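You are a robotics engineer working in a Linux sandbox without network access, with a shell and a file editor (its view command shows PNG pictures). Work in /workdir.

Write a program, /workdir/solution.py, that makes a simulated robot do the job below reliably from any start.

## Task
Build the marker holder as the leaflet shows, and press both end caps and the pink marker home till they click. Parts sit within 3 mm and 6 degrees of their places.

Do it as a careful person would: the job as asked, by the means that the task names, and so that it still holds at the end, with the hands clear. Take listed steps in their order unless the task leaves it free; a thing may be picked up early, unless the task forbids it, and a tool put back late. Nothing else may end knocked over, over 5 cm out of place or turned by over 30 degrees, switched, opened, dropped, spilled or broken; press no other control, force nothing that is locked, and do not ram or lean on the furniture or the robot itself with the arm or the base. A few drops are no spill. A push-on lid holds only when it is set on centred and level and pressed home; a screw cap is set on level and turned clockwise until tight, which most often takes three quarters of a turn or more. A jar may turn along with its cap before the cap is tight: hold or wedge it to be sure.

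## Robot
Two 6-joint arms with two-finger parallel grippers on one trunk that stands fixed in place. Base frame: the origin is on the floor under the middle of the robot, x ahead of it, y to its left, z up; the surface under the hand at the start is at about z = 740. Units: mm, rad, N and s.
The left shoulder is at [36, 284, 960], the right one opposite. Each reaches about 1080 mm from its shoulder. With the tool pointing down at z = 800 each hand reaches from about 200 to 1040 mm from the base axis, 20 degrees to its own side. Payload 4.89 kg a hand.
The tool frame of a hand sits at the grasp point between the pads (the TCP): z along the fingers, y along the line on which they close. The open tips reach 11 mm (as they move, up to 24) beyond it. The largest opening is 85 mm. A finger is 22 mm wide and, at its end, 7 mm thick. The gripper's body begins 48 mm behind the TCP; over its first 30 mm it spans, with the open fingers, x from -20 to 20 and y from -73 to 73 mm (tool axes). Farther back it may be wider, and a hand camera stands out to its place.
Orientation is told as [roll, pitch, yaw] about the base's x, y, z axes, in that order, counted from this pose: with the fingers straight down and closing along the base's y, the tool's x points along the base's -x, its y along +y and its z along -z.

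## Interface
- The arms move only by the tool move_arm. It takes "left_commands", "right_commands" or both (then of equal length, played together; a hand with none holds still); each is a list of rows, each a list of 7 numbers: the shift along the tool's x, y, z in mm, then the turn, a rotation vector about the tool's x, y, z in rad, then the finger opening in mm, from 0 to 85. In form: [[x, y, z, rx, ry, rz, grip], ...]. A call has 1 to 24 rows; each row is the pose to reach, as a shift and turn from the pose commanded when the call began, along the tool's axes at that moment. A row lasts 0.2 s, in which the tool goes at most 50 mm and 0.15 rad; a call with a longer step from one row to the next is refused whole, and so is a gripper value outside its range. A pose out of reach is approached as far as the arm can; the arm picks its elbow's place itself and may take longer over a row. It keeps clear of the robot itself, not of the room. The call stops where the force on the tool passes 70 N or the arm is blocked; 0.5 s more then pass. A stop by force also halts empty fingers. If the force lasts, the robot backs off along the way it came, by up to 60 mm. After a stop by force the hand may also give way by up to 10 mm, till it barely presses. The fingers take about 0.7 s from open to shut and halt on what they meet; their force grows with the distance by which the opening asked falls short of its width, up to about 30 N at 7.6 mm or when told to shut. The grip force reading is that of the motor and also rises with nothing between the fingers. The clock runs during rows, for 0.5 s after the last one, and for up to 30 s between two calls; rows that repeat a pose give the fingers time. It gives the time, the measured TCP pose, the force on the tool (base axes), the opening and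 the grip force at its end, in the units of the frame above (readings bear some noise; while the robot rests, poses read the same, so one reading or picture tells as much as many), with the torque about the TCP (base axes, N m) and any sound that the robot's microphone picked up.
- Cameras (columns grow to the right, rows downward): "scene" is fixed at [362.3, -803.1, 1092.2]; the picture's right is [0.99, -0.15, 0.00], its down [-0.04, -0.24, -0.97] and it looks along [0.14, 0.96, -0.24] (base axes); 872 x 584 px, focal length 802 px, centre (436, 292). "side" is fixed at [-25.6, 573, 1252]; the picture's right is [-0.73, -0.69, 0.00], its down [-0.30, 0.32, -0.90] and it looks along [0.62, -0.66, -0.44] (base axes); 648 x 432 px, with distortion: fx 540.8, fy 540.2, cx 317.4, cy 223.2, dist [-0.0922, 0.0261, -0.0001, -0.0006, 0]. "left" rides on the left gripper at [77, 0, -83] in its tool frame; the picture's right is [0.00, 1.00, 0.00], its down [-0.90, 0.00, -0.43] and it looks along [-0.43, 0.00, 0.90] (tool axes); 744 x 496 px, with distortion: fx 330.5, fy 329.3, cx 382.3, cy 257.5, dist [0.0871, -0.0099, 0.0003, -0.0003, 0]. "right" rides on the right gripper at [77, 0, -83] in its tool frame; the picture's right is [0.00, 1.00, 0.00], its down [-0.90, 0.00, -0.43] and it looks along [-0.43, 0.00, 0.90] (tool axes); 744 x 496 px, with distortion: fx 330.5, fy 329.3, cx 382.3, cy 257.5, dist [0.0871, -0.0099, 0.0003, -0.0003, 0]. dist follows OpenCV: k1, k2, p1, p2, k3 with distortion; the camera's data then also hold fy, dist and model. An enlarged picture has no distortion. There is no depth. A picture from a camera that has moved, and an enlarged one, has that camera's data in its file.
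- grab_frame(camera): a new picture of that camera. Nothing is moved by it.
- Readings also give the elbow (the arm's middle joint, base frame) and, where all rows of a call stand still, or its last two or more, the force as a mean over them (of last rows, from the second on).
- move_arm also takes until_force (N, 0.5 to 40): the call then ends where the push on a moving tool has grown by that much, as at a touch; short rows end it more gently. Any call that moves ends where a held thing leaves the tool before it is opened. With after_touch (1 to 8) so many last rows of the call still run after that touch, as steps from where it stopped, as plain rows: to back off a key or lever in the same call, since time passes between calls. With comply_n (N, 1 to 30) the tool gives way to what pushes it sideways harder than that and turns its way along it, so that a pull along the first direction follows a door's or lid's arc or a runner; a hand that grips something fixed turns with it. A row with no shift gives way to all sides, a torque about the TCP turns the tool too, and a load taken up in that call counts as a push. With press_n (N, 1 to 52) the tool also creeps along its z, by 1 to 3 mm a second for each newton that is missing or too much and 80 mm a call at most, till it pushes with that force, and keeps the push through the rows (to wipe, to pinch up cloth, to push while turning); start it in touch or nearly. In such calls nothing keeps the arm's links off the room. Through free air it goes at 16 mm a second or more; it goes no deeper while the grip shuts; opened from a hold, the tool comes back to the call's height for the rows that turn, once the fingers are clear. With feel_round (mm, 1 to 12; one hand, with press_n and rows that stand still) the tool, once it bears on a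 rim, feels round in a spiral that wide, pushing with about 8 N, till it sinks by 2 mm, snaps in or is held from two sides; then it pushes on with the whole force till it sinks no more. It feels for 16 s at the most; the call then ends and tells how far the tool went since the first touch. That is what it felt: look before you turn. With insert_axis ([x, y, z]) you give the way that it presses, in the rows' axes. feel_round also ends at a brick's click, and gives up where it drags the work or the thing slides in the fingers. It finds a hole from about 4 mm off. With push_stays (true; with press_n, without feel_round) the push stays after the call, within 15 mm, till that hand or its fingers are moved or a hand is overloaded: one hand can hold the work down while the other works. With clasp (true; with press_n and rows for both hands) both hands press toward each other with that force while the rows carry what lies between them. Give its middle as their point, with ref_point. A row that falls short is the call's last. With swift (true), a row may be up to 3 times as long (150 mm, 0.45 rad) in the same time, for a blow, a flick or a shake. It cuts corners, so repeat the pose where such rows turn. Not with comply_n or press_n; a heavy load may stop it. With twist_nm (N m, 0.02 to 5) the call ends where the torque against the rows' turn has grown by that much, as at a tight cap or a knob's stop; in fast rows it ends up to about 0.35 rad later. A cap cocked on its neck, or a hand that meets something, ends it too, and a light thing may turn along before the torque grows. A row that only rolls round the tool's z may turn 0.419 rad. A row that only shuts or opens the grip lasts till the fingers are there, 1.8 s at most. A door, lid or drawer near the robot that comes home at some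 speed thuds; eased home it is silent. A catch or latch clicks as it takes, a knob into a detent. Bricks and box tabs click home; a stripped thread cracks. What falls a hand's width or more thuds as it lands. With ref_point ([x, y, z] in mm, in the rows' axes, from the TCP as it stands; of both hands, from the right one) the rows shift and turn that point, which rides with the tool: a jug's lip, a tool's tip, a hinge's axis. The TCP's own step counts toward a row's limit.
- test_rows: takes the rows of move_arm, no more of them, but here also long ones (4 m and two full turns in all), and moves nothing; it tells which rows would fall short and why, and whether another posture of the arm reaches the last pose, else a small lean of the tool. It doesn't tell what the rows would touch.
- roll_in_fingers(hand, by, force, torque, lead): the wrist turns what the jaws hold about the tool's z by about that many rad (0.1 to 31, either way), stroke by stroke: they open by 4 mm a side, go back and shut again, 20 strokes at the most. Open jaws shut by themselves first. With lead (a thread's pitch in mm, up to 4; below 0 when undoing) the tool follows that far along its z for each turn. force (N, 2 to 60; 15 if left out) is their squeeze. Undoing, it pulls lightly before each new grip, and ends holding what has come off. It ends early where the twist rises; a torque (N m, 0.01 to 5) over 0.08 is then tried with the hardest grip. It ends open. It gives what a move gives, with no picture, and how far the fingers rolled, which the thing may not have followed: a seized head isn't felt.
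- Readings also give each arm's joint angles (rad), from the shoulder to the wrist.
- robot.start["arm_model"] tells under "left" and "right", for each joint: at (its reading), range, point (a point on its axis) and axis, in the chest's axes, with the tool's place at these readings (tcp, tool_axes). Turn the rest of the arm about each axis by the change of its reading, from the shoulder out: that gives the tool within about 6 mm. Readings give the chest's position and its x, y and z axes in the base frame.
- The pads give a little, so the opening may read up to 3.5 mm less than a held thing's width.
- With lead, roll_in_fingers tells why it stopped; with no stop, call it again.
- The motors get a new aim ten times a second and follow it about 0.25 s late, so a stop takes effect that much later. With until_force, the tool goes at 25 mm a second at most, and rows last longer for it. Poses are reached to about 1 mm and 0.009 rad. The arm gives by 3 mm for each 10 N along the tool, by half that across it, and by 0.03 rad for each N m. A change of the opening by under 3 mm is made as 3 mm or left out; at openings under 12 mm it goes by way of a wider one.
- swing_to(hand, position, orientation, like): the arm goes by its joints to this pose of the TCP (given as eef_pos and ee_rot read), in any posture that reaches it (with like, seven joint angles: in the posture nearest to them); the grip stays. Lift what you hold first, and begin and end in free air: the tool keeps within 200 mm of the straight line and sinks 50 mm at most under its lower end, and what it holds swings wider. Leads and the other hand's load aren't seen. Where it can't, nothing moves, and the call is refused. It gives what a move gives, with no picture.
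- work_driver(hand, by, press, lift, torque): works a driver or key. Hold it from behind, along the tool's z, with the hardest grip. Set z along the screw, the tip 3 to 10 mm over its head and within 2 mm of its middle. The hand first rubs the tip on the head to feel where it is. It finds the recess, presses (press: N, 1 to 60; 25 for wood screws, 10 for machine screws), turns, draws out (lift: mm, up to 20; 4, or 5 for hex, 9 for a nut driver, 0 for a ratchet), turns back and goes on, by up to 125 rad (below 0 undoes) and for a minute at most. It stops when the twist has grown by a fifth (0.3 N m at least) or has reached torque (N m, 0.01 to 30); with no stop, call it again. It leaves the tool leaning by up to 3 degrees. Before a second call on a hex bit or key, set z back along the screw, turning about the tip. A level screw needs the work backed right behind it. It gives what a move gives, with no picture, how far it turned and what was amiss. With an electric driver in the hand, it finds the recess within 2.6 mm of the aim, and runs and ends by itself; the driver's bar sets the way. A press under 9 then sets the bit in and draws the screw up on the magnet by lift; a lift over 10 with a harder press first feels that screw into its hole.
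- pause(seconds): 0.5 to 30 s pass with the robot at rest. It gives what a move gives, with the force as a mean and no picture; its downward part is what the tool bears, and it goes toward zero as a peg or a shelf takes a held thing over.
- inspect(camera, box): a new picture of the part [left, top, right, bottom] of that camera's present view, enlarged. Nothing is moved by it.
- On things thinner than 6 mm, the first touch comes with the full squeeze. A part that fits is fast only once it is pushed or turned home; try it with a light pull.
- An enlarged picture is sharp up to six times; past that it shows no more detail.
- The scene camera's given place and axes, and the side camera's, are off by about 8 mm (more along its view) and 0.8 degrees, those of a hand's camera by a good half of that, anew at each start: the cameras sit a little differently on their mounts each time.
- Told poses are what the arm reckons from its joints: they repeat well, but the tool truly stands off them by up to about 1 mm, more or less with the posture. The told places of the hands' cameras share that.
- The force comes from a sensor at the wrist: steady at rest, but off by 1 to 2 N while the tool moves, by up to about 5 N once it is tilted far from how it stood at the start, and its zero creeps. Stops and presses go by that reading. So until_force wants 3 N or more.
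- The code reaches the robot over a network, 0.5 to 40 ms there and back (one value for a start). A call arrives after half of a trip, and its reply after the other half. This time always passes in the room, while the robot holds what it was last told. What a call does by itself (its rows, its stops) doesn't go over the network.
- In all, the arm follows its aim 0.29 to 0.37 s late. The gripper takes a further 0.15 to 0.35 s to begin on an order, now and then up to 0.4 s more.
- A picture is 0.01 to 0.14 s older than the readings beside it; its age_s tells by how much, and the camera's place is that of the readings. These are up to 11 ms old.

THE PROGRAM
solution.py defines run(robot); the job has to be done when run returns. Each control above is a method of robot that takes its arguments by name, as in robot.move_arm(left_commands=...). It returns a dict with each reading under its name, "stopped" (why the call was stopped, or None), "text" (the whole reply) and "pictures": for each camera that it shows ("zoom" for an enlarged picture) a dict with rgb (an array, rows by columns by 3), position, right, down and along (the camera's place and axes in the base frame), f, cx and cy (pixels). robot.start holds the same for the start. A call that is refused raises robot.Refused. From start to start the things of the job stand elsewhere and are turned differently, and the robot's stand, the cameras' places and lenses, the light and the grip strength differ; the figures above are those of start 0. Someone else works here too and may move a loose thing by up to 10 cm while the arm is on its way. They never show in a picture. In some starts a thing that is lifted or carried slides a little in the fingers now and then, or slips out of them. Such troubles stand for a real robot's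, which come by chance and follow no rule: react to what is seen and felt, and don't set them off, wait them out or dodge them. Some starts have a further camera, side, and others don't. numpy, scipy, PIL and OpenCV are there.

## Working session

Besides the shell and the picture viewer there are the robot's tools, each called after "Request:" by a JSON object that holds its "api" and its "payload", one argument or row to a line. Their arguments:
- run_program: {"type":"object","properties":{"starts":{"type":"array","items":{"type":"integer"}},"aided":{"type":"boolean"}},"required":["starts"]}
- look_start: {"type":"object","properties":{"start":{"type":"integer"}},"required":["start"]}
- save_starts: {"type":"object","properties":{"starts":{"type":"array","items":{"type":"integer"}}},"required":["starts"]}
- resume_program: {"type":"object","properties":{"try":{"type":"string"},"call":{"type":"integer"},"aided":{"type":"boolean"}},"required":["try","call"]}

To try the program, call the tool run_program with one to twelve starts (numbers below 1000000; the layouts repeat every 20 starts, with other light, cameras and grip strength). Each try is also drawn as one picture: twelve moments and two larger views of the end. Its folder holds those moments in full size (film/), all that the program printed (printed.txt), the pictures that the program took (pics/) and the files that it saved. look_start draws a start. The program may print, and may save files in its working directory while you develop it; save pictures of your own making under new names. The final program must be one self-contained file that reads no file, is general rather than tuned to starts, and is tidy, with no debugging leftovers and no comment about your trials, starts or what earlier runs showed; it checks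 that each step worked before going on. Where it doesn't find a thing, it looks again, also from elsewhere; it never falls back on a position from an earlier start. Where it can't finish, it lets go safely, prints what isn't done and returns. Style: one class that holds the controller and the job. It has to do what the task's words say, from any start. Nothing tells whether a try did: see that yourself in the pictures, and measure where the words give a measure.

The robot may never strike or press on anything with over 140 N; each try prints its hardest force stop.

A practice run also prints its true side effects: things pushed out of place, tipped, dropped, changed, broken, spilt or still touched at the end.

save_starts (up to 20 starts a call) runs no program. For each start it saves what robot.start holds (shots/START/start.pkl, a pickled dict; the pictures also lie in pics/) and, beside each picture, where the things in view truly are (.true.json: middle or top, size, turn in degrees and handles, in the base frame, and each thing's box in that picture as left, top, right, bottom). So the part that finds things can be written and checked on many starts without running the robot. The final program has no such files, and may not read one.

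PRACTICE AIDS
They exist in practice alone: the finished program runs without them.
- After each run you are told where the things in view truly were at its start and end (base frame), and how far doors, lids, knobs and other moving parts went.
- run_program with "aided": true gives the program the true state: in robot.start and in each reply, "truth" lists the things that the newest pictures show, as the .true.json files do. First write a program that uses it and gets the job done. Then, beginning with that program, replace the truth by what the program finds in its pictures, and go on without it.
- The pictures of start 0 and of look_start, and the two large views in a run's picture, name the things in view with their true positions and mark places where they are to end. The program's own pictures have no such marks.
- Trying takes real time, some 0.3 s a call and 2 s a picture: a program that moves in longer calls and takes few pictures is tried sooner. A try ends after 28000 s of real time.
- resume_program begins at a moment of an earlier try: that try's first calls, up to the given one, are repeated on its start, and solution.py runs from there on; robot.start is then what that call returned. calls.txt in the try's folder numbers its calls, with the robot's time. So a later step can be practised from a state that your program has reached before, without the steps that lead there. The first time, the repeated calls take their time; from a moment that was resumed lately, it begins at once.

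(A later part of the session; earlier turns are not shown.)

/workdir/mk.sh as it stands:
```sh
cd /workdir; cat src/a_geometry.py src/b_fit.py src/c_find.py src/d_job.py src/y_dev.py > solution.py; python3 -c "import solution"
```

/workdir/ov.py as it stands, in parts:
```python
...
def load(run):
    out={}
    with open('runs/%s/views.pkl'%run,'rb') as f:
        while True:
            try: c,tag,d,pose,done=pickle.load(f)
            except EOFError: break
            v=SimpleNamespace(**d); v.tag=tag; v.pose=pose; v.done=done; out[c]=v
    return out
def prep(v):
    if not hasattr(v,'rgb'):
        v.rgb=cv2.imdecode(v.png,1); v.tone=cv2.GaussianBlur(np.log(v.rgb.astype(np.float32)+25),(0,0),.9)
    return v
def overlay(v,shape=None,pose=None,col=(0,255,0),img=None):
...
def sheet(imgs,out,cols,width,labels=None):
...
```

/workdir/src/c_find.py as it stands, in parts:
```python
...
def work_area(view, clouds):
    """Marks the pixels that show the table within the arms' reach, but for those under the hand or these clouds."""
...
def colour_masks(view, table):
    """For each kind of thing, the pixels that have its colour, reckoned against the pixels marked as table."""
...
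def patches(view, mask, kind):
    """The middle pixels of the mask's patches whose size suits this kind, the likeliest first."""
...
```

Request:
{"api": "run_program", "payload": {
  "starts": [3,4],
  "aided": true
}}

```text
start 3: the program ran to its end; ended at 474 s after 575 calls; force stops 0; side effects: none; picture: runs/013_start3/film.png
truly, at the start (base frame, mm): holder base middle [590.0, -213.0, 806.0], turned 39.0 degrees; coil spring middle [635.0, 10.0, 758.0], turned -147.0 degrees; coil spring middle [759.0, 169.0, 767.0], turned -126.0 degrees; blue carriage middle [621.0, 207.0, 752.0], turned 141.0 degrees; red bridge middle [645.0, -43.0, 745.0], turned 169.0 degrees; end cap middle [737.0, -113.0, 747.0], turned -59.0 degrees; end cap middle [722.0, -156.0, 747.0], turned 130.0 degrees; pink marker middle [714.0, 69.0, 808.0], turned -109.0 degrees; peg board middle [730.0, 116.0, 757.0], turned -109.0 degrees; scrap tray middle [668.0, 450.0, 754.0], turned -90.0 degrees; brown mailer left inner wall middle [544.0, -408.0, 741.0], turned to -0.0 degrees (shut 90.0, open 0.0); sensor amplifier middle [698.0, -385.0, 748.0], turned -10.0 degrees; brown mailer left wall top middle [544.0, -439.0, 741.0], turned to -0.0 degrees (shut 90.0, open 0.0); brown mailer left outer wall middle [544.0, -470.0, 741.0], turned to -0.0 degrees (shut 90.0, open 0.0); pinion middle [548.0, 510.0, 755.0], turned -90.0 degrees; brown mailer left back ear middle [617.0, -482.0, 741.0], turned to 0.0 degrees (shut 90.0, open 0.0)
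truly, at the end (base frame, mm): holder base middle [590.0, -213.0, 806.0], turned 39.0 degrees; coil spring middle [614.0, -194.0, 792.0], turned -134.0 degrees; coil spring middle [568.0, -232.0, 792.0], turned -128.0 degrees; blue carriage middle [591.0, -213.0, 822.0], turned -141.0 degrees; red bridge middle [590.0, -213.0, 857.0], turned -141.0 degrees; end cap middle [567.0, -232.0, 870.0], turned -59.0 degrees; end cap middle [614.0, -194.0, 870.0], turned 84.0 degrees; pink marker middle [591.0, -213.0, 874.0], turned -109.0 degrees; brown mailer left front ear middle [471.0, -482.0, 741.0], turned to -0.0 degrees (shut 90.0, open 0.0); brown mailer front wall middle [469.0, -580.0, 741.0], turned to 0.0 degrees (shut 90.0, open 0.0); pinion middle [548.0, 510.0, 755.0], turned -90.0 degrees; brown mailer left outer wall middle [544.0, -470.0, 741.0], turned to -0.0 degrees (shut 90.0, open 0.0); brown mailer middle [544.0, -580.0, 741.0], turned -90.0 degrees; brown mailer right front ear middle [471.0, -678.0, 741.0], turned to -0.0 degrees (shut 90.0, open 0.0); brown mailer left wall top middle [544.0, -439.0, 741.0], turned to -0.0 degrees (shut 90.0, open 0.0); brown mailer left inner wall middle [544.0, -408.0, 741.0], turned to -0.0 degrees (shut 90.0, open 0.0)
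truly, parts that move: brown mailer left inner wall turns from 90 (shut) to 0 (open) degrees: -0 at the start, -0 to -0 on the way, -0 at the end; brown mailer left wall top turns from 90 (shut) to 0 (open) degrees: -0 at the start, -0 to -0 on the way, -0 at the end; brown mailer left outer wall turns from 90 (shut) to 0 (open) degrees: -0 at the start, -0 to -0 on the way, -0 at the end; brown mailer left back ear turns from 90 (shut) to 0 (open) degrees: 0 at the start, 0 to 0 on the way, 0 at the end; brown mailer left front ear turns from 90 (shut) to 0 (open) degrees: -0 at the start, -0 to -0 on the way, -0 at the end; brown mailer front wall turns from 90 (shut) to 0 (open) degrees: 0 at the start, 0 to 0 on the way, 0 at the end; brown mailer right front ear turns from 90 (shut) to 0 (open) degrees: -0 at the start, -0 to -0 on the way, -0 at the end; brown mailer right outer wall turns from 90 (shut) to 0 (open) degrees: -0 at the start, -0 to -0 on the way, -0 at the end
Trying again: the spring is not where it was
Trying again: the spring is not where it was
Trying again: the spring is not where it was
Trying again: the spring is not where it was
Trying again: the bridge has slipped out of the fingers
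Trying again: the holder is not where it was

start 4: the program crashed; ended at 283 s after 419 calls; force stops 0; side effects: none; picture: runs/013_start4/film.png
truly, at the start (base frame, mm): holder base middle [755.0, 117.0, 806.0], turned -84.0 degrees; coil spring middle [935.0, -99.0, 758.0], turned -85.0 degrees; coil spring middle [818.0, 224.0, 758.0], turned 101.0 degrees; blue carriage middle [755.0, -45.0, 752.0], turned -159.0 degrees; red bridge middle [863.0, -137.0, 745.0], turned -33.0 degrees; end cap middle [921.0, 221.0, 747.0], turned 70.0 degrees; end cap middle [896.0, -225.0, 747.0], turned -62.0 degrees; pink marker middle [868.0, 148.0, 808.0], turned -90.0 degrees; brown mailer left inner wall middle [744.0, -408.0, 741.0], turned to -0.0 degrees (shut 90.0, open 0.0); brown mailer left wall top middle [744.0, -438.0, 741.0], turned to -0.0 degrees (shut 90.0, open 0.0); brown mailer left front ear middle [671.0, -482.0, 741.0], turned to -0.0 degrees (shut 90.0, open 0.0); brown mailer left outer wall middle [744.0, -470.0, 741.0], turned to -0.0 degrees (shut 90.0, open 0.0); brown mailer left back ear middle [817.0, -481.0, 741.0], turned to 0.0 degrees (shut 90.0, open 0.0); sensor amplifier middle [898.0, -385.0, 748.0], turned -10.0 degrees; brown mailer front wall middle [670.0, -580.0, 741.0], turned to 0.0 degrees (shut 90.0, open 0.0); brown mailer middle [744.0, -580.0, 741.0], turned -90.0 degrees
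truly, at the end (base frame, mm): holder base middle [755.0, 117.0, 806.0], turned -84.0 degrees; coil spring middle [752.0, 146.0, 792.0], turned -93.0 degrees; coil spring middle [759.0, 87.0, 792.0], turned 65.0 degrees; blue carriage middle [755.0, 117.0, 822.0], turned 96.0 degrees; red bridge middle [864.0, -138.0, 745.0], turned -35.0 degrees; end cap middle [921.0, 221.0, 747.0], turned 70.0 degrees; end cap middle [896.0, -225.0, 747.0], turned -62.0 degrees; pink marker middle [868.0, 148.0, 808.0], turned -90.0 degrees; sensor amplifier middle [898.0, -385.0, 748.0], turned -10.0 degrees; brown mailer left inner wall middle [744.0, -408.0, 741.0], turned to -0.0 degrees (shut 90.0, open 0.0); brown mailer left wall top middle [744.0, -438.0, 741.0], turned to -0.0 degrees (shut 90.0, open 0.0); peg board middle [868.0, 197.0, 757.0], turned -90.0 degrees; holder leaflet middle [1123.0, 87.0, 873.0], turned -87.0 degrees; brown mailer left outer wall middle [744.0, -470.0, 741.0], turned to -0.0 degrees (shut 90.0, open 0.0)
truly, parts that move: brown mailer left inner wall turns from 90 (shut) to 0 (open) degrees: -0 at the start, -0 to -0 on the way, -0 at the end; brown mailer left wall top turns from 90 (shut) to 0 (open) degrees: -0 at the start, -0 to -0 on the way, -0 at the end; brown mailer left front ear turns from 90 (shut) to 0 (open) degrees: -0 at the start, -0 to -0 on the way, -0 at the end; brown mailer left outer wall turns from 90 (shut) to 0 (open) degrees: -0 at the start, -0 to -0 on the way, -0 at the end; brown mailer left back ear turns from 90 (shut) to 0 (open) degrees: 0 at the start, 0 to 0 on the way, 0 at the end; brown mailer front wall turns from 90 (shut) to 0 (open) degrees: 0 at the start, 0 to 0 on the way, 0 at the end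; brown mailer left lid wing turns from 90 (shut) to 0 (open) degrees: 0 at the start, 0 to 0 on the way, 0 at the end; brown mailer back wall turns from 90 (shut) to 0 (open) degrees: -0 at the start, -0 to -0 on the way, -0 at the end
Trying again: the bridge has slipped out of the fingers
Traceback (most recent call last):
  File "solution.py", line 1141, in run
    MarkerHolderJob(robot).run()
    ~~~~~~~~~~~~~~~~~~~~~~~~~~^^
  File "solution.py", line 1103, in run
    if not self.do_step(kind, x):
           ~~~~~~~~~~~~^^^^^^^^^
  File "solution.py", line 1090, in do_step
    self.fit_part(kind, x)
    ~~~~~~~~~~~~~^^^^^^^^^
  File "solution.py", line 1073, in fit_part
    if thing.pose[2, 2] < .9: raise KeyError('fallen')  # DEV
                              ^^^^^^^^^^^^^^^^^^^^^^^^
KeyError: 'fallen'
```

```bash
cd /workdir; grep -v -E "in hand|lower|lined|stopped in row.*push|measure (holder|carriage|cap|marker|bridge)" runs/013_start3/log.txt | cut -c1-190; echo; tail -12 runs/013_start4/log.txt | cut -c1-190
```

```text
9 stereo 22 [] #1
9 scan ['holder', 'carriage', 'bridge', 'marker', 'cap', 'spring'] [329.99 190.3 1059.95] #2
13 stereo 53 [] #3
13 scan ['holder', 'carriage', 'bridge', 'marker', 'cap', 'spring'] [330.35 -149.79 1060.67] #4
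17 stereo 236 [[[819.0, -325.0], [808.0, 7.0]]] #5
17 scan ['holder', 'carriage', 'bridge', 'marker', 'cap', 'spring'] [529.35 -149.83 1059.52] #6
17 recognise holder [592.41 -214.25 737.65] 1.0 [0.65] dark 0.5 TRUE-mine [-2. 1. 2.] tilt 0 #7
23 stereo 371 [[[828.0, -333.0], [795.0, 131.0]]] #8
23 scan ['carriage', 'bridge', 'marker', 'cap', 'spring'] [529.94 189.42 1059.75] #9
27 stereo 691 [[[813.0, -324.0], [805.0, 148.0]]] #10
27 scan ['carriage', 'bridge', 'marker', 'cap', 'spring'] [729.64 189.1 1060.75] #11
32 stereo 1075 [[[813.0, -324.0], [805.0, 148.0]]] #12
32 scan ['carriage', 'bridge', 'marker', 'cap', 'spring'] [690.05 -114.86 1060.26] #13
51 calibrate left [591.98 -212.85 739.79 0.68] [3.47 2. -1.15] [4.01 -5.55 -0.58] 0.13 [0.8 0.82 0.87 0.85 0.88] 
56 scan ['carriage', 'bridge', 'marker', 'cap', 'spring'] [329.73 168.72 1060.3] #19
56 recognise carriage [622.97 207.25 739.94] 1.0 [0.98] dark 0.02 TRUE-mine [-2. -0. 0.] tilt 0 #20
56 recognise cap [334.28 -224.24 740.01] 1.0 [0.18] dark 0.0 TRUE-mine [388. 68. -1.] tilt 0 #21
56 recognise cap [376.99 -282.62 740.] 1.0 [0.25] dark 0.0 TRUE-mine [345. 127. -0.] tilt 0 #22
56 recognise spring [296.98 -201.55 739.98] 1.0 [0.16] dark 0.1 TRUE-mine [338. 212. 0.] tilt 0 #23
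56 recognise spring [385.34 -16.98 740.01] 1.0 [0.12] dark 0.07 TRUE-mine [250. 27. -0.] tilt 0 #24
56 recognise spring [178.57 -4.57 740.] 1.0 [0.05] dark 0.0 TRUE-mine [456. 15. 0.] tilt 0 #25
56 recognise spring [375.49 -147.74 740.] 1.0 [0.07] dark 0.03 TRUE-mine [260. 158. -0.] tilt 0 #26
56 recognise spring [381.94 222.27 740.] 1.0 [0.31] dark 0.01 TRUE-mine [253. -212. 0.] tilt 0 #27
56 recognise spring [334.57 233.31 740.] 1.0 [0.34] dark 0.27 TRUE-mine [300. -223. 0.] tilt 0 #28
58 scan ['bridge', 'marker', 'cap', 'spring'] [329.94 170.84 1060.02] #29
58 recognise cap [334.97 -225.61 740.01] 1.0 [0.16] dark 0.0 TRUE-mine [387. 70. -1.] tilt 0 #30
58 recognise cap [309.62 87.94 740.] 1.0 [0.01] dark 0.0 TRUE-mine [427. -201. -1.] tilt 0 #31
58 recognise spring [334.66 234.07 740.] 1.0 [0.33] dark 0.27 TRUE-mine [300. -224. -0.] tilt 0 #32
58 recognise spring [753.47 107.46 740.01] 1.0 [0.1] dark 0.02 TRUE-mine [6. 62. 9.] tilt 0 #33
58 recognise spring [320.27 -228.9 740.] 1.0 [0.08] dark 0.0 TRUE-mine [315. 239. 0.] tilt 0 #34
58 recognise spring [383.22 175.12 740.] 1.0 [0.11] dark 0.2 TRUE-mine [252. -165. 0.] tilt 0 #35
58 recognise spring [297.36 -201.62 739.99] 1.0 [0.16] dark 0.1 TRUE-mine [338. 212. 0.] tilt 0 #36
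58 recognise spring [344.25 42.83 740.] 1.0 [0.02] dark 0.0 TRUE-mine [291. -33. 0.] tilt 0 #37
62 scan ['bridge', 'marker', 'cap', 'spring'] [330.51 -170.45 1060.17] #38
62 recognise bridge [647.45 -42.99 739.94] 1.0 [0.87] dark 0.02 TRUE-mine [-2. -0. 0.] tilt 0 #39
62 recognise cap [295.18 185.8 740.] 1.0 [0.03] dark 0.0 TRUE-mine [442. -299. -0.] tilt 0 #40
62 recognise cap [567.19 319.91 740.01] 1.0 [0.08] dark 0.26 TRUE-mine [170. -433. -1.] tilt 0 #41
62 recognise cap [321.02 196.54 740.] 1.0 [0.01] dark 0.0 TRUE-mine [416. -310. -1.] tilt 0 #42
62 recognise cap [300.69 -265.69 740.] 1.0 [0.01] dark 0.0 TRUE-mine [421. 110. -1.] tilt 0 #43
62 recognise cap [377.97 38.33 740.] 1.0 [0.28] dark 0.04 TRUE-mine [359. -151. -1.] tilt 0 #44
62 recognise cap [181.92 -111.49 740.] 1.0 [0.22] dark 1.0 TRUE-mine [540. -45. -0.] tilt 0 #45
62 recognise spring [376.35 -375.56 740.] 1.0 [0.09] dark 0.09 TRUE-mine [259. 386. 0.] tilt 0 #46
62 recognise spring [179.74 -28.81 740.] 1.0 [0.08] dark 0.0 TRUE-mine [455. 39. 0.] tilt 0 #47
62 recognise spring [179.09 -227.6 740.] 1.0 [0.03] dark 0.0 TRUE-mine [456. 238. 0.] tilt 0 #48
62 recognise spring [297.73 -429.77 740.02] 1.0 [0.3] dark 0.06 TRUE-mine [337. 440. -0.] tilt 0 #49
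62 recognise spring [551.77 302.74 740.] 1.0 [0.01] dark 0.06 TRUE-mine [207. -134. 9.] tilt 0 #50
62 recognise spring [330.72 14.84 740.] 1.0 [0.3] dark 0.1 TRUE-mine [304. -5. -0.] tilt 0 #51
67 scan ['marker', 'cap', 'spring'] [328.04 170.18 1060.32] #52
67 recognise cap [321.88 -142.59 740.] 1.0 [0.02] dark 0.0 TRUE-mine [400. -13. -1.] tilt 0 #53
67 recognise cap [383.6 -281.98 740.] 1.0 [0.18] dark 0.0 TRUE-mine [338. 126. -0.] tilt 0 #54
67 recognise cap [303.01 91.24 740.] 1.0 [0.01] dark 0.0 TRUE-mine [434. -204. -1.] tilt 0 #55
67 recognise spring [758.79 107.32 740.] 1.0 [0.08] dark 0.11 TRUE-mine [0. 62. 9.] tilt 0 #56
67 recognise spring [382.94 57.1 740.] 1.0 [0.07] dark 0.0 TRUE-mine [252. -47. 0.] tilt 0 #57
67 recognise spring [178.33 -2.81 740.] 1.0 [0.05] dark 0.0 TRUE-mine [457. 13. 0.] tilt 0 #58
67 recognise spring [311.69 -233.89 739.99] 1.0 [0.27] dark 0.0 TRUE-mine [323. 244. 0.] tilt 0 #59
67 recognise spring [342.9 42.68 740.] 1.0 [0.02] dark 0.0 TRUE-mine [292. -33. 0.] tilt 0 #60
67 recognise spring [295.9 -201.72 739.99] 1.0 [0.18] dark 0.1 TRUE-mine [339. 212. 0.] tilt 0 #61
71 scan ['marker', 'cap', 'spring'] [330.02 -169.87 1059.45] #62
71 recognise cap [295.78 185.97 740.] 1.0 [0.01] dark 0.0 TRUE-mine [441. -299. -0.] tilt 0 #63
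71 recognise cap [562.56 320.14 740.01] 1.0 [0.08] dark 0.33 TRUE-mine [174. -433. -1.] tilt 0 #64
71 recognise cap [242.65 -137.57 740.] 1.0 [0.14] dark 0.0 TRUE-mine [479. -18. -1.] tilt 0 #65
71 recognise cap [183.94 -113.23 740.] 1.0 [0.22] dark 0.87 TRUE-mine [538. -43. -0.] tilt 0 #66
71 recognise cap [314.1 -306.3 740.] 1.0 [0.02] dark 0.0 TRUE-mine [408. 150. -0.] tilt 0 #67
71 recognise cap [299.22 -266.12 740.] 1.0 [0.01] dark 0.0 TRUE-mine [423. 110. -0.] tilt 0 #68
71 recognise spring [376. -374.24 740.] 1.0 [0.09] dark 0.06 TRUE-mine [259. 384. 0.] tilt 0 #69
71 recognise spring [549.54 304.69 740.] 1.0 [0.02] dark 0.14 TRUE-mine [209. -136. 9.] tilt 0 #70
71 recognise spring [179. -28.76 740.] 1.0 [0.09] dark 0.0 TRUE-mine [456. 39. 0.] tilt 0 #71
71 recognise spring [296.97 -425.53 740.] 1.0 [0.23] dark 0.08 TRUE-mine [338. 436. 0.] tilt 0 #72
71 recognise spring [178.93 -227.13 740.] 1.0 [0.04] dark 0.0 TRUE-mine [456. 237. 0.] tilt 0 #73
71 recognise spring [345.45 -183.74 740.] 1.0 [0.02] dark 0.0 TRUE-mine [290. 194. 0.] tilt 0 #74
75 scan ['marker', 'cap', 'spring'] [529.91 -169.95 1060.09] #75
75 recognise cap [723.61 -155.37 739.98] 1.0 [0.77] dark 0.98 TRUE-mine [-2. -1. -0.] tilt 0 #76
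75 recognise cap [739.23 -112.08 739.98] 1.0 [0.79] dark 0.98 TRUE-mine [-2. -1. -0.] tilt 0 #77
75 recognise spring [399.05 -217.17 740.] 1.0 [0.04] dark 0.8 TRUE-mine [236. 227. -0.] tilt 0 #78
75 recognise spring [394.52 -38.03 740.] 1.0 [0.04] dark 1.0 TRUE-mine [240. 48. -0.] tilt 0 #79
75 recognise spring [635.72 10.19 740.] 1.0 [0.7] dark 0.18 TRUE-mine [-1. -0. 0.] tilt 0 #80
75 recognise spring [695.63 -445.57 740.] 1.0 [0.05] dark 0.02 TRUE-mine [-61. 456. 0.] tilt 0 #81
75 recognise spring [394.15 126.03 740.] 1.0 [0.06] dark 1.0 TRUE-mine [241. -116. 0.] tilt 0 #82
75 recognise spring [757.73 302.7 739.98] 1.0 [0.06] dark 0.3 TRUE-mine [1. -134. 9.] tilt 0 #83
79 scan ['marker', 'spring'] [529.7 169.65 1060.42] #84
79 recognise marker [717.07 69.15 740.] 1.0 [0.31 0.39] dark 0.02 TRUE-mine [-3. -0. 9.] tilt 0 #85
79 recognise spring [399.45 189.72 740.] 1.0 [0.05] dark 0.74 TRUE-mine [236. -180. 0.] tilt 0 #86
79 recognise spring [768.71 169.49 740.01] 1.0 [0.7] dark 0.26 TRUE-mine [-10. -0. 9.] tilt 0 #87
82 scan ['marker'] [729.47 171. 1059.95] #88
82 recognise marker [714.96 69.84 748.95] 1.0 [0.72 0.47] dark 0.03 TRUE-mine [-1. -1. 0.] tilt 0 #89
82 plan spring left 0 0.0 0.0 0.58 
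86 measure spring [636.32 11.03 739.99] [0.6 0.84 -0.01] 0.68 #90
88 measure spring [636.16 10.64 739.91] [-0.16 -0.39 -0.08] 0.63 #91
91 measure spring [636.15 10.65 739.73] [-0.02 0.01 -0.18] 0.63 #92
121 sits spring [-0.07 -0.13 0.5] [0.96] #98
121 plan spring left -0.12 0.26 1.05 4.05 
126 measure spring [761.33 164.52 740.01] [-7.38 -4.98 -0.01] 0.78 #99
128 measure spring [760.84 168.64 739.97] [-0.5 4.12 -0.04] 0.48 #100
131 measure spring [764.18 170.9 740.06] [3.35 2.26 0.09] 0.28 #101
131 FAIL the spring is not where it was [762.78 169.82 786.87] 
137  truth {('holder base', (590.0, -213.0, 806.0)): (39.0, 0), ('coil spring', (614.0, -195.0, 792.0)): (-134.0, 0), ('coil spring', (759.0, 169.0, 767.0)): (-126.0, 0)} 
142 scan ['spring'] [758.96 168.52 1049.46] #102
142 recognise spring [761.9 178.13 740.] 1.0 [0.21 0.23] dark 0.18 TRUE-mine [-3. -9. 9.] tilt 0 #103
142 recognise spring [841.03 423.84 739.99] 1.0 [0.06] dark 0.0 TRUE-mine [-82. -255. 9.] tilt 0 #104
142 recognise spring [820.79 447.4 740.] 1.0 [0.13] dark 0.0 TRUE-mine [-62. -278. 9.] tilt 0 #105
142 recognise spring [763.8 169.76 739.99] 1.0 [0.53 0.61] dark 0.15 TRUE-mine [-5. -1. 9.] tilt 0 #106
142 plan spring left 0 0.0 0.0 4.43 
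145 measure spring [761.24 173.91 739.98] [-2.56 4.15 -0.01] 0.75 #107
148 measure spring [760.97 170.57 740.03] [-0.27 -3.34 0.05] 0.51 #108
150 measure spring [763.04 169.51 740.12] [2.07 -1.07 0.09] 0.34 #109
150 FAIL the spring is not where it was [760.62 170.23 785.02] 
156  truth {('holder base', (590.0, -213.0, 806.0)): (39.0, 0), ('coil spring', (614.0, -195.0, 792.0)): (-134.0, 0), ('coil spring', (759.0, 169.0, 767.0)): (-126.0, 0)} 
160 scan ['spring'] [757.92 170.17 1049.52] #110
160 recognise spring [762.76 169.78 740.] 1.0 [0.67 0.68] dark 0.17 TRUE-mine [-4. -1. 9.] tilt 0 #111
160 plan spring left 0 0.0 0.0 4.43 
163 measure spring [761.22 173.27 739.99] [-1.54 3.5 -0.01] 0.73 #112
166 measure spring [765.41 169.77 740.02] [4.19 -3.51 0.03] 0.28 #113
166 FAIL the spring is not where it was [761.58 173.2 829.78] 
171  truth {('holder base', (590.0, -213.0, 806.0)): (39.0, 0), ('coil spring', (614.0, -195.0, 792.0)): (-134.0, 0), ('coil spring', (759.0, 169.0, 767.0)): (-126.0, 0)} 
175 scan ['spring'] [758.7 172.99 1049.19] #114
175 recognise spring [840.01 434.47 740.] 1.0 [0.01] dark 0.0 TRUE-mine [-81. -265. 9.] tilt 0 #115
175 recognise spring [762.92 169.8 740.] 1.0 [0.64 0.65] dark 0.17 TRUE-mine [-4. -1. 9.] tilt 0 #116
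175 plan spring left 0 0.0 0.0 4.43 
178 measure spring [761.23 174.48 740.] [-1.69 4.69 -0.] 0.72 #117
180 measure spring [758.37 171.33 739.9] [-2.86 -3.16 -0.1] 0.42 #118
180 FAIL the spring is not where it was [762.07 174.84 829.85] 
186  truth {('holder base', (590.0, -213.0, 806.0)): (39.0, 0), ('coil spring', (614.0, -195.0, 792.0)): (-134.0, 0), ('coil spring', (759.0, 169.0, 767.0)): (-126.0, 0)} 
190 scan ['spring'] [758.02 175.01 1049.9] #119
190 recognise spring [848.1 424.45 739.99] 1.0 [0.05] dark 0.0 TRUE-mine [-89. -255. 9.] tilt 0 #120
190 recognise spring [765.2 174.03 740.] 1.0 [0.33 0.33] dark 0.2 TRUE-mine [-6. -5. 9.] tilt 0 #121
190 recognise spring [820.76 447.56 740.] 1.0 [0.14] dark 0.0 TRUE-mine [-62. -279. 9.] tilt 0 #122
190 recognise spring [760.93 169.4 748.99] 1.0 [0.69 0.67] dark 0.17 TRUE-mine [-2. -0. 0.] tilt 0 #123
190 plan spring left 0 0.0 0.0 1.13 
193 measure spring [760.75 169.69 748.97] [-0.18 0.28 -0.02] 0.67 #124
195 measure spring [760.64 169.56 748.96] [-0.11 -0.13 -0.01] 0.63 #125
198 measure spring [760.6 169.41 748.96] [-0.05 -0.15 -0.] 0.7 #126
229 sits spring [-0.16 -0.29 0.95] [0.93] #132
229 plan carriage left 0 -0.68 0.68 0.69 
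260  stopped stopped in row 23 (left hand): the force on the tool changed by as much as was asked; the [592.06 -212.79 841.22] 
265 sits carriage [-0.01 -0.04 0.24] [0.97] #141
265 plan bridge left 0 -0.18 0.68 0.44 
280  stopped stopped in row 8 (left hand): the held thing left the tool; the commanded pose is now the [637.2 -106.5 923.7] 
280 FAIL the bridge has slipped out of the fingers [637.2 -106.5 923.7] 
285  truth {('holder base', (590.0, -213.0, 806.0)): (39.0, 0), ('red bridge', (640.0, -76.0, 745.0)): (-179.0, 0)} 
287 sits bridge [-0.01 -0.01 -0.03] [0.06] #147
290 scan ['bridge'] [635.48 -106.84 1049.4] #148
290 recognise bridge [641.55 -75.12 739.98] 1.0 [0.97 0.28 0.96] dark 0.13 TRUE-mine [-2. -1. 0.] tilt 0 #149
290 plan bridge left 0 0.02 0.68 0.39 
316  stopped stopped in row 19 (left hand): the force on the tool changed by as much as was asked; the [591.95 -212.95 878.11] 
321 sits bridge [-0.15 0.22 -0.25] [0.99] #158
329 plan cap right 0 0.79 0.0 1.44 
334 FAIL the holder is not where it was [555.47 -212.39 974.83] 
338  truth {('holder base', (590.0, -213.0, 806.0)): (39.0, 0), ('end cap', (737.0, -113.0, 747.0)): (-59.0, 0), ('end cap', (722.0, -156.0, 747.0)): (130.0, 0)} 
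340 scan ['holder'] [589.65 -212.26 1048.82] #160
340 recognise holder [593.63 -207.22 745.96] 1.0 [0.61] dark 0.44 TRUE-mine [-4. -6. -6.] tilt 0 #161
362 calibrate right [591.19 -212.38 740.28 0.68] [-2.58 -2.2 7.56] [9.94 -5.29 -6.42] 0.11 [0.8 0.87 0.96 0.78 0.85] 
362 plan cap right 0 0.79 0.0 0.24 
385  stopped stopped in row 12 (right hand): the force on the tool changed by as much as was asked; the [614.83 -194.07 891.09] 
388 press heard: snap 10.6 
394 sits cap [-0.06 -0.11 0.35] [0.92] #175
394 plan cap right 0 0.0 0.0 0.0 
420  stopped stopped in row 11 (right hand): the force on the tool changed by as much as was asked; the [567.12 -231.47 890.04] 
422 press heard: snap 11.7 
430 sits cap [-0.07 -0.11 0.29] [0.9] #184
430 plan marker right 0 0.0 0.0 0.42 
459  stopped stopped in row 13 (right hand): the force on the tool changed by as much as was asked; the [592.03 -212.26 928.24] 
463 press heard: snap 17.4 
470 sits marker [0.04 -0. 0.48] [0.81] #193
474 END 7 

251 measure holder [756.32 115.6 739.79] [0.09 -0.32 0.01] 0.73 #213
251 sits carriage [-0.02 0.01 0.19] [0.92] #214
257 plan bridge right 0.12 -0.57 1.67 3.66 
262 measure bridge [863.33 -136.31 739.92] [-1.11 1.65 0.01] 0.96 #215
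264 measure bridge [863.26 -136.37 740.09] [-0.07 -0.06 0.17] 0.93 #216
267 measure bridge [863.22 -136.41 740.23] [-0.03 -0.04 0.14] 0.89 #217
269 in hand bridge [-0.14 -0.04 0.09] [0.08 -5.04 2.43] [0.84] 28.1 TRUE-mine [-0.5 -1.4 -0.] tilt 0 #218
270  stopped stopped in row 5 (right hand): the held thing left the tool; the commanded pose is now the [861.06 -134.98 806.98] 
270 FAIL the bridge has slipped out of the fingers [861.06 -134.98 806.98] 
277  truth {('holder base', (755.0, 117.0, 806.0)): (-84.0, 0), ('red bridge', (864.0, -138.0, 745.0)): (-35.0, 0)} 
283 scan ['bridge'] [805.42 -136.55 1033.71] #219
283 recognise bridge [863.64 -137.41 749.96] -1.0 [0.97 0.37 0.98] dark 0.05 TRUE-mine [0. -1. 0.] tilt 0 #220
```

```bash
cd /workdir; cat > t3.py <<'EOF'
from ov import *
exec(open('src/c_find.py').read())
V=load('013_start3'); out=[]
for i in (19,38,84):
    v=prep(V[i]); a=work_area(v,[]); M=colour_masks(v,a); img=v.rgb.copy()
    for k,c in (('cap',(255,255,0)),('spring',(0,255,0))):
        for p in patches(v,M[k]&a,k): cv2.circle(img,tuple(map(int,p)),10,c,1)
    img[~a]=img[~a]*.6
    out.append(img)
out+=[overlay(V[85]),overlay(V[103]),overlay(V[123])]
sheet(out,'my/a.png',3,620)
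EOF
python3 t3.py
```

```text
(no output)
```

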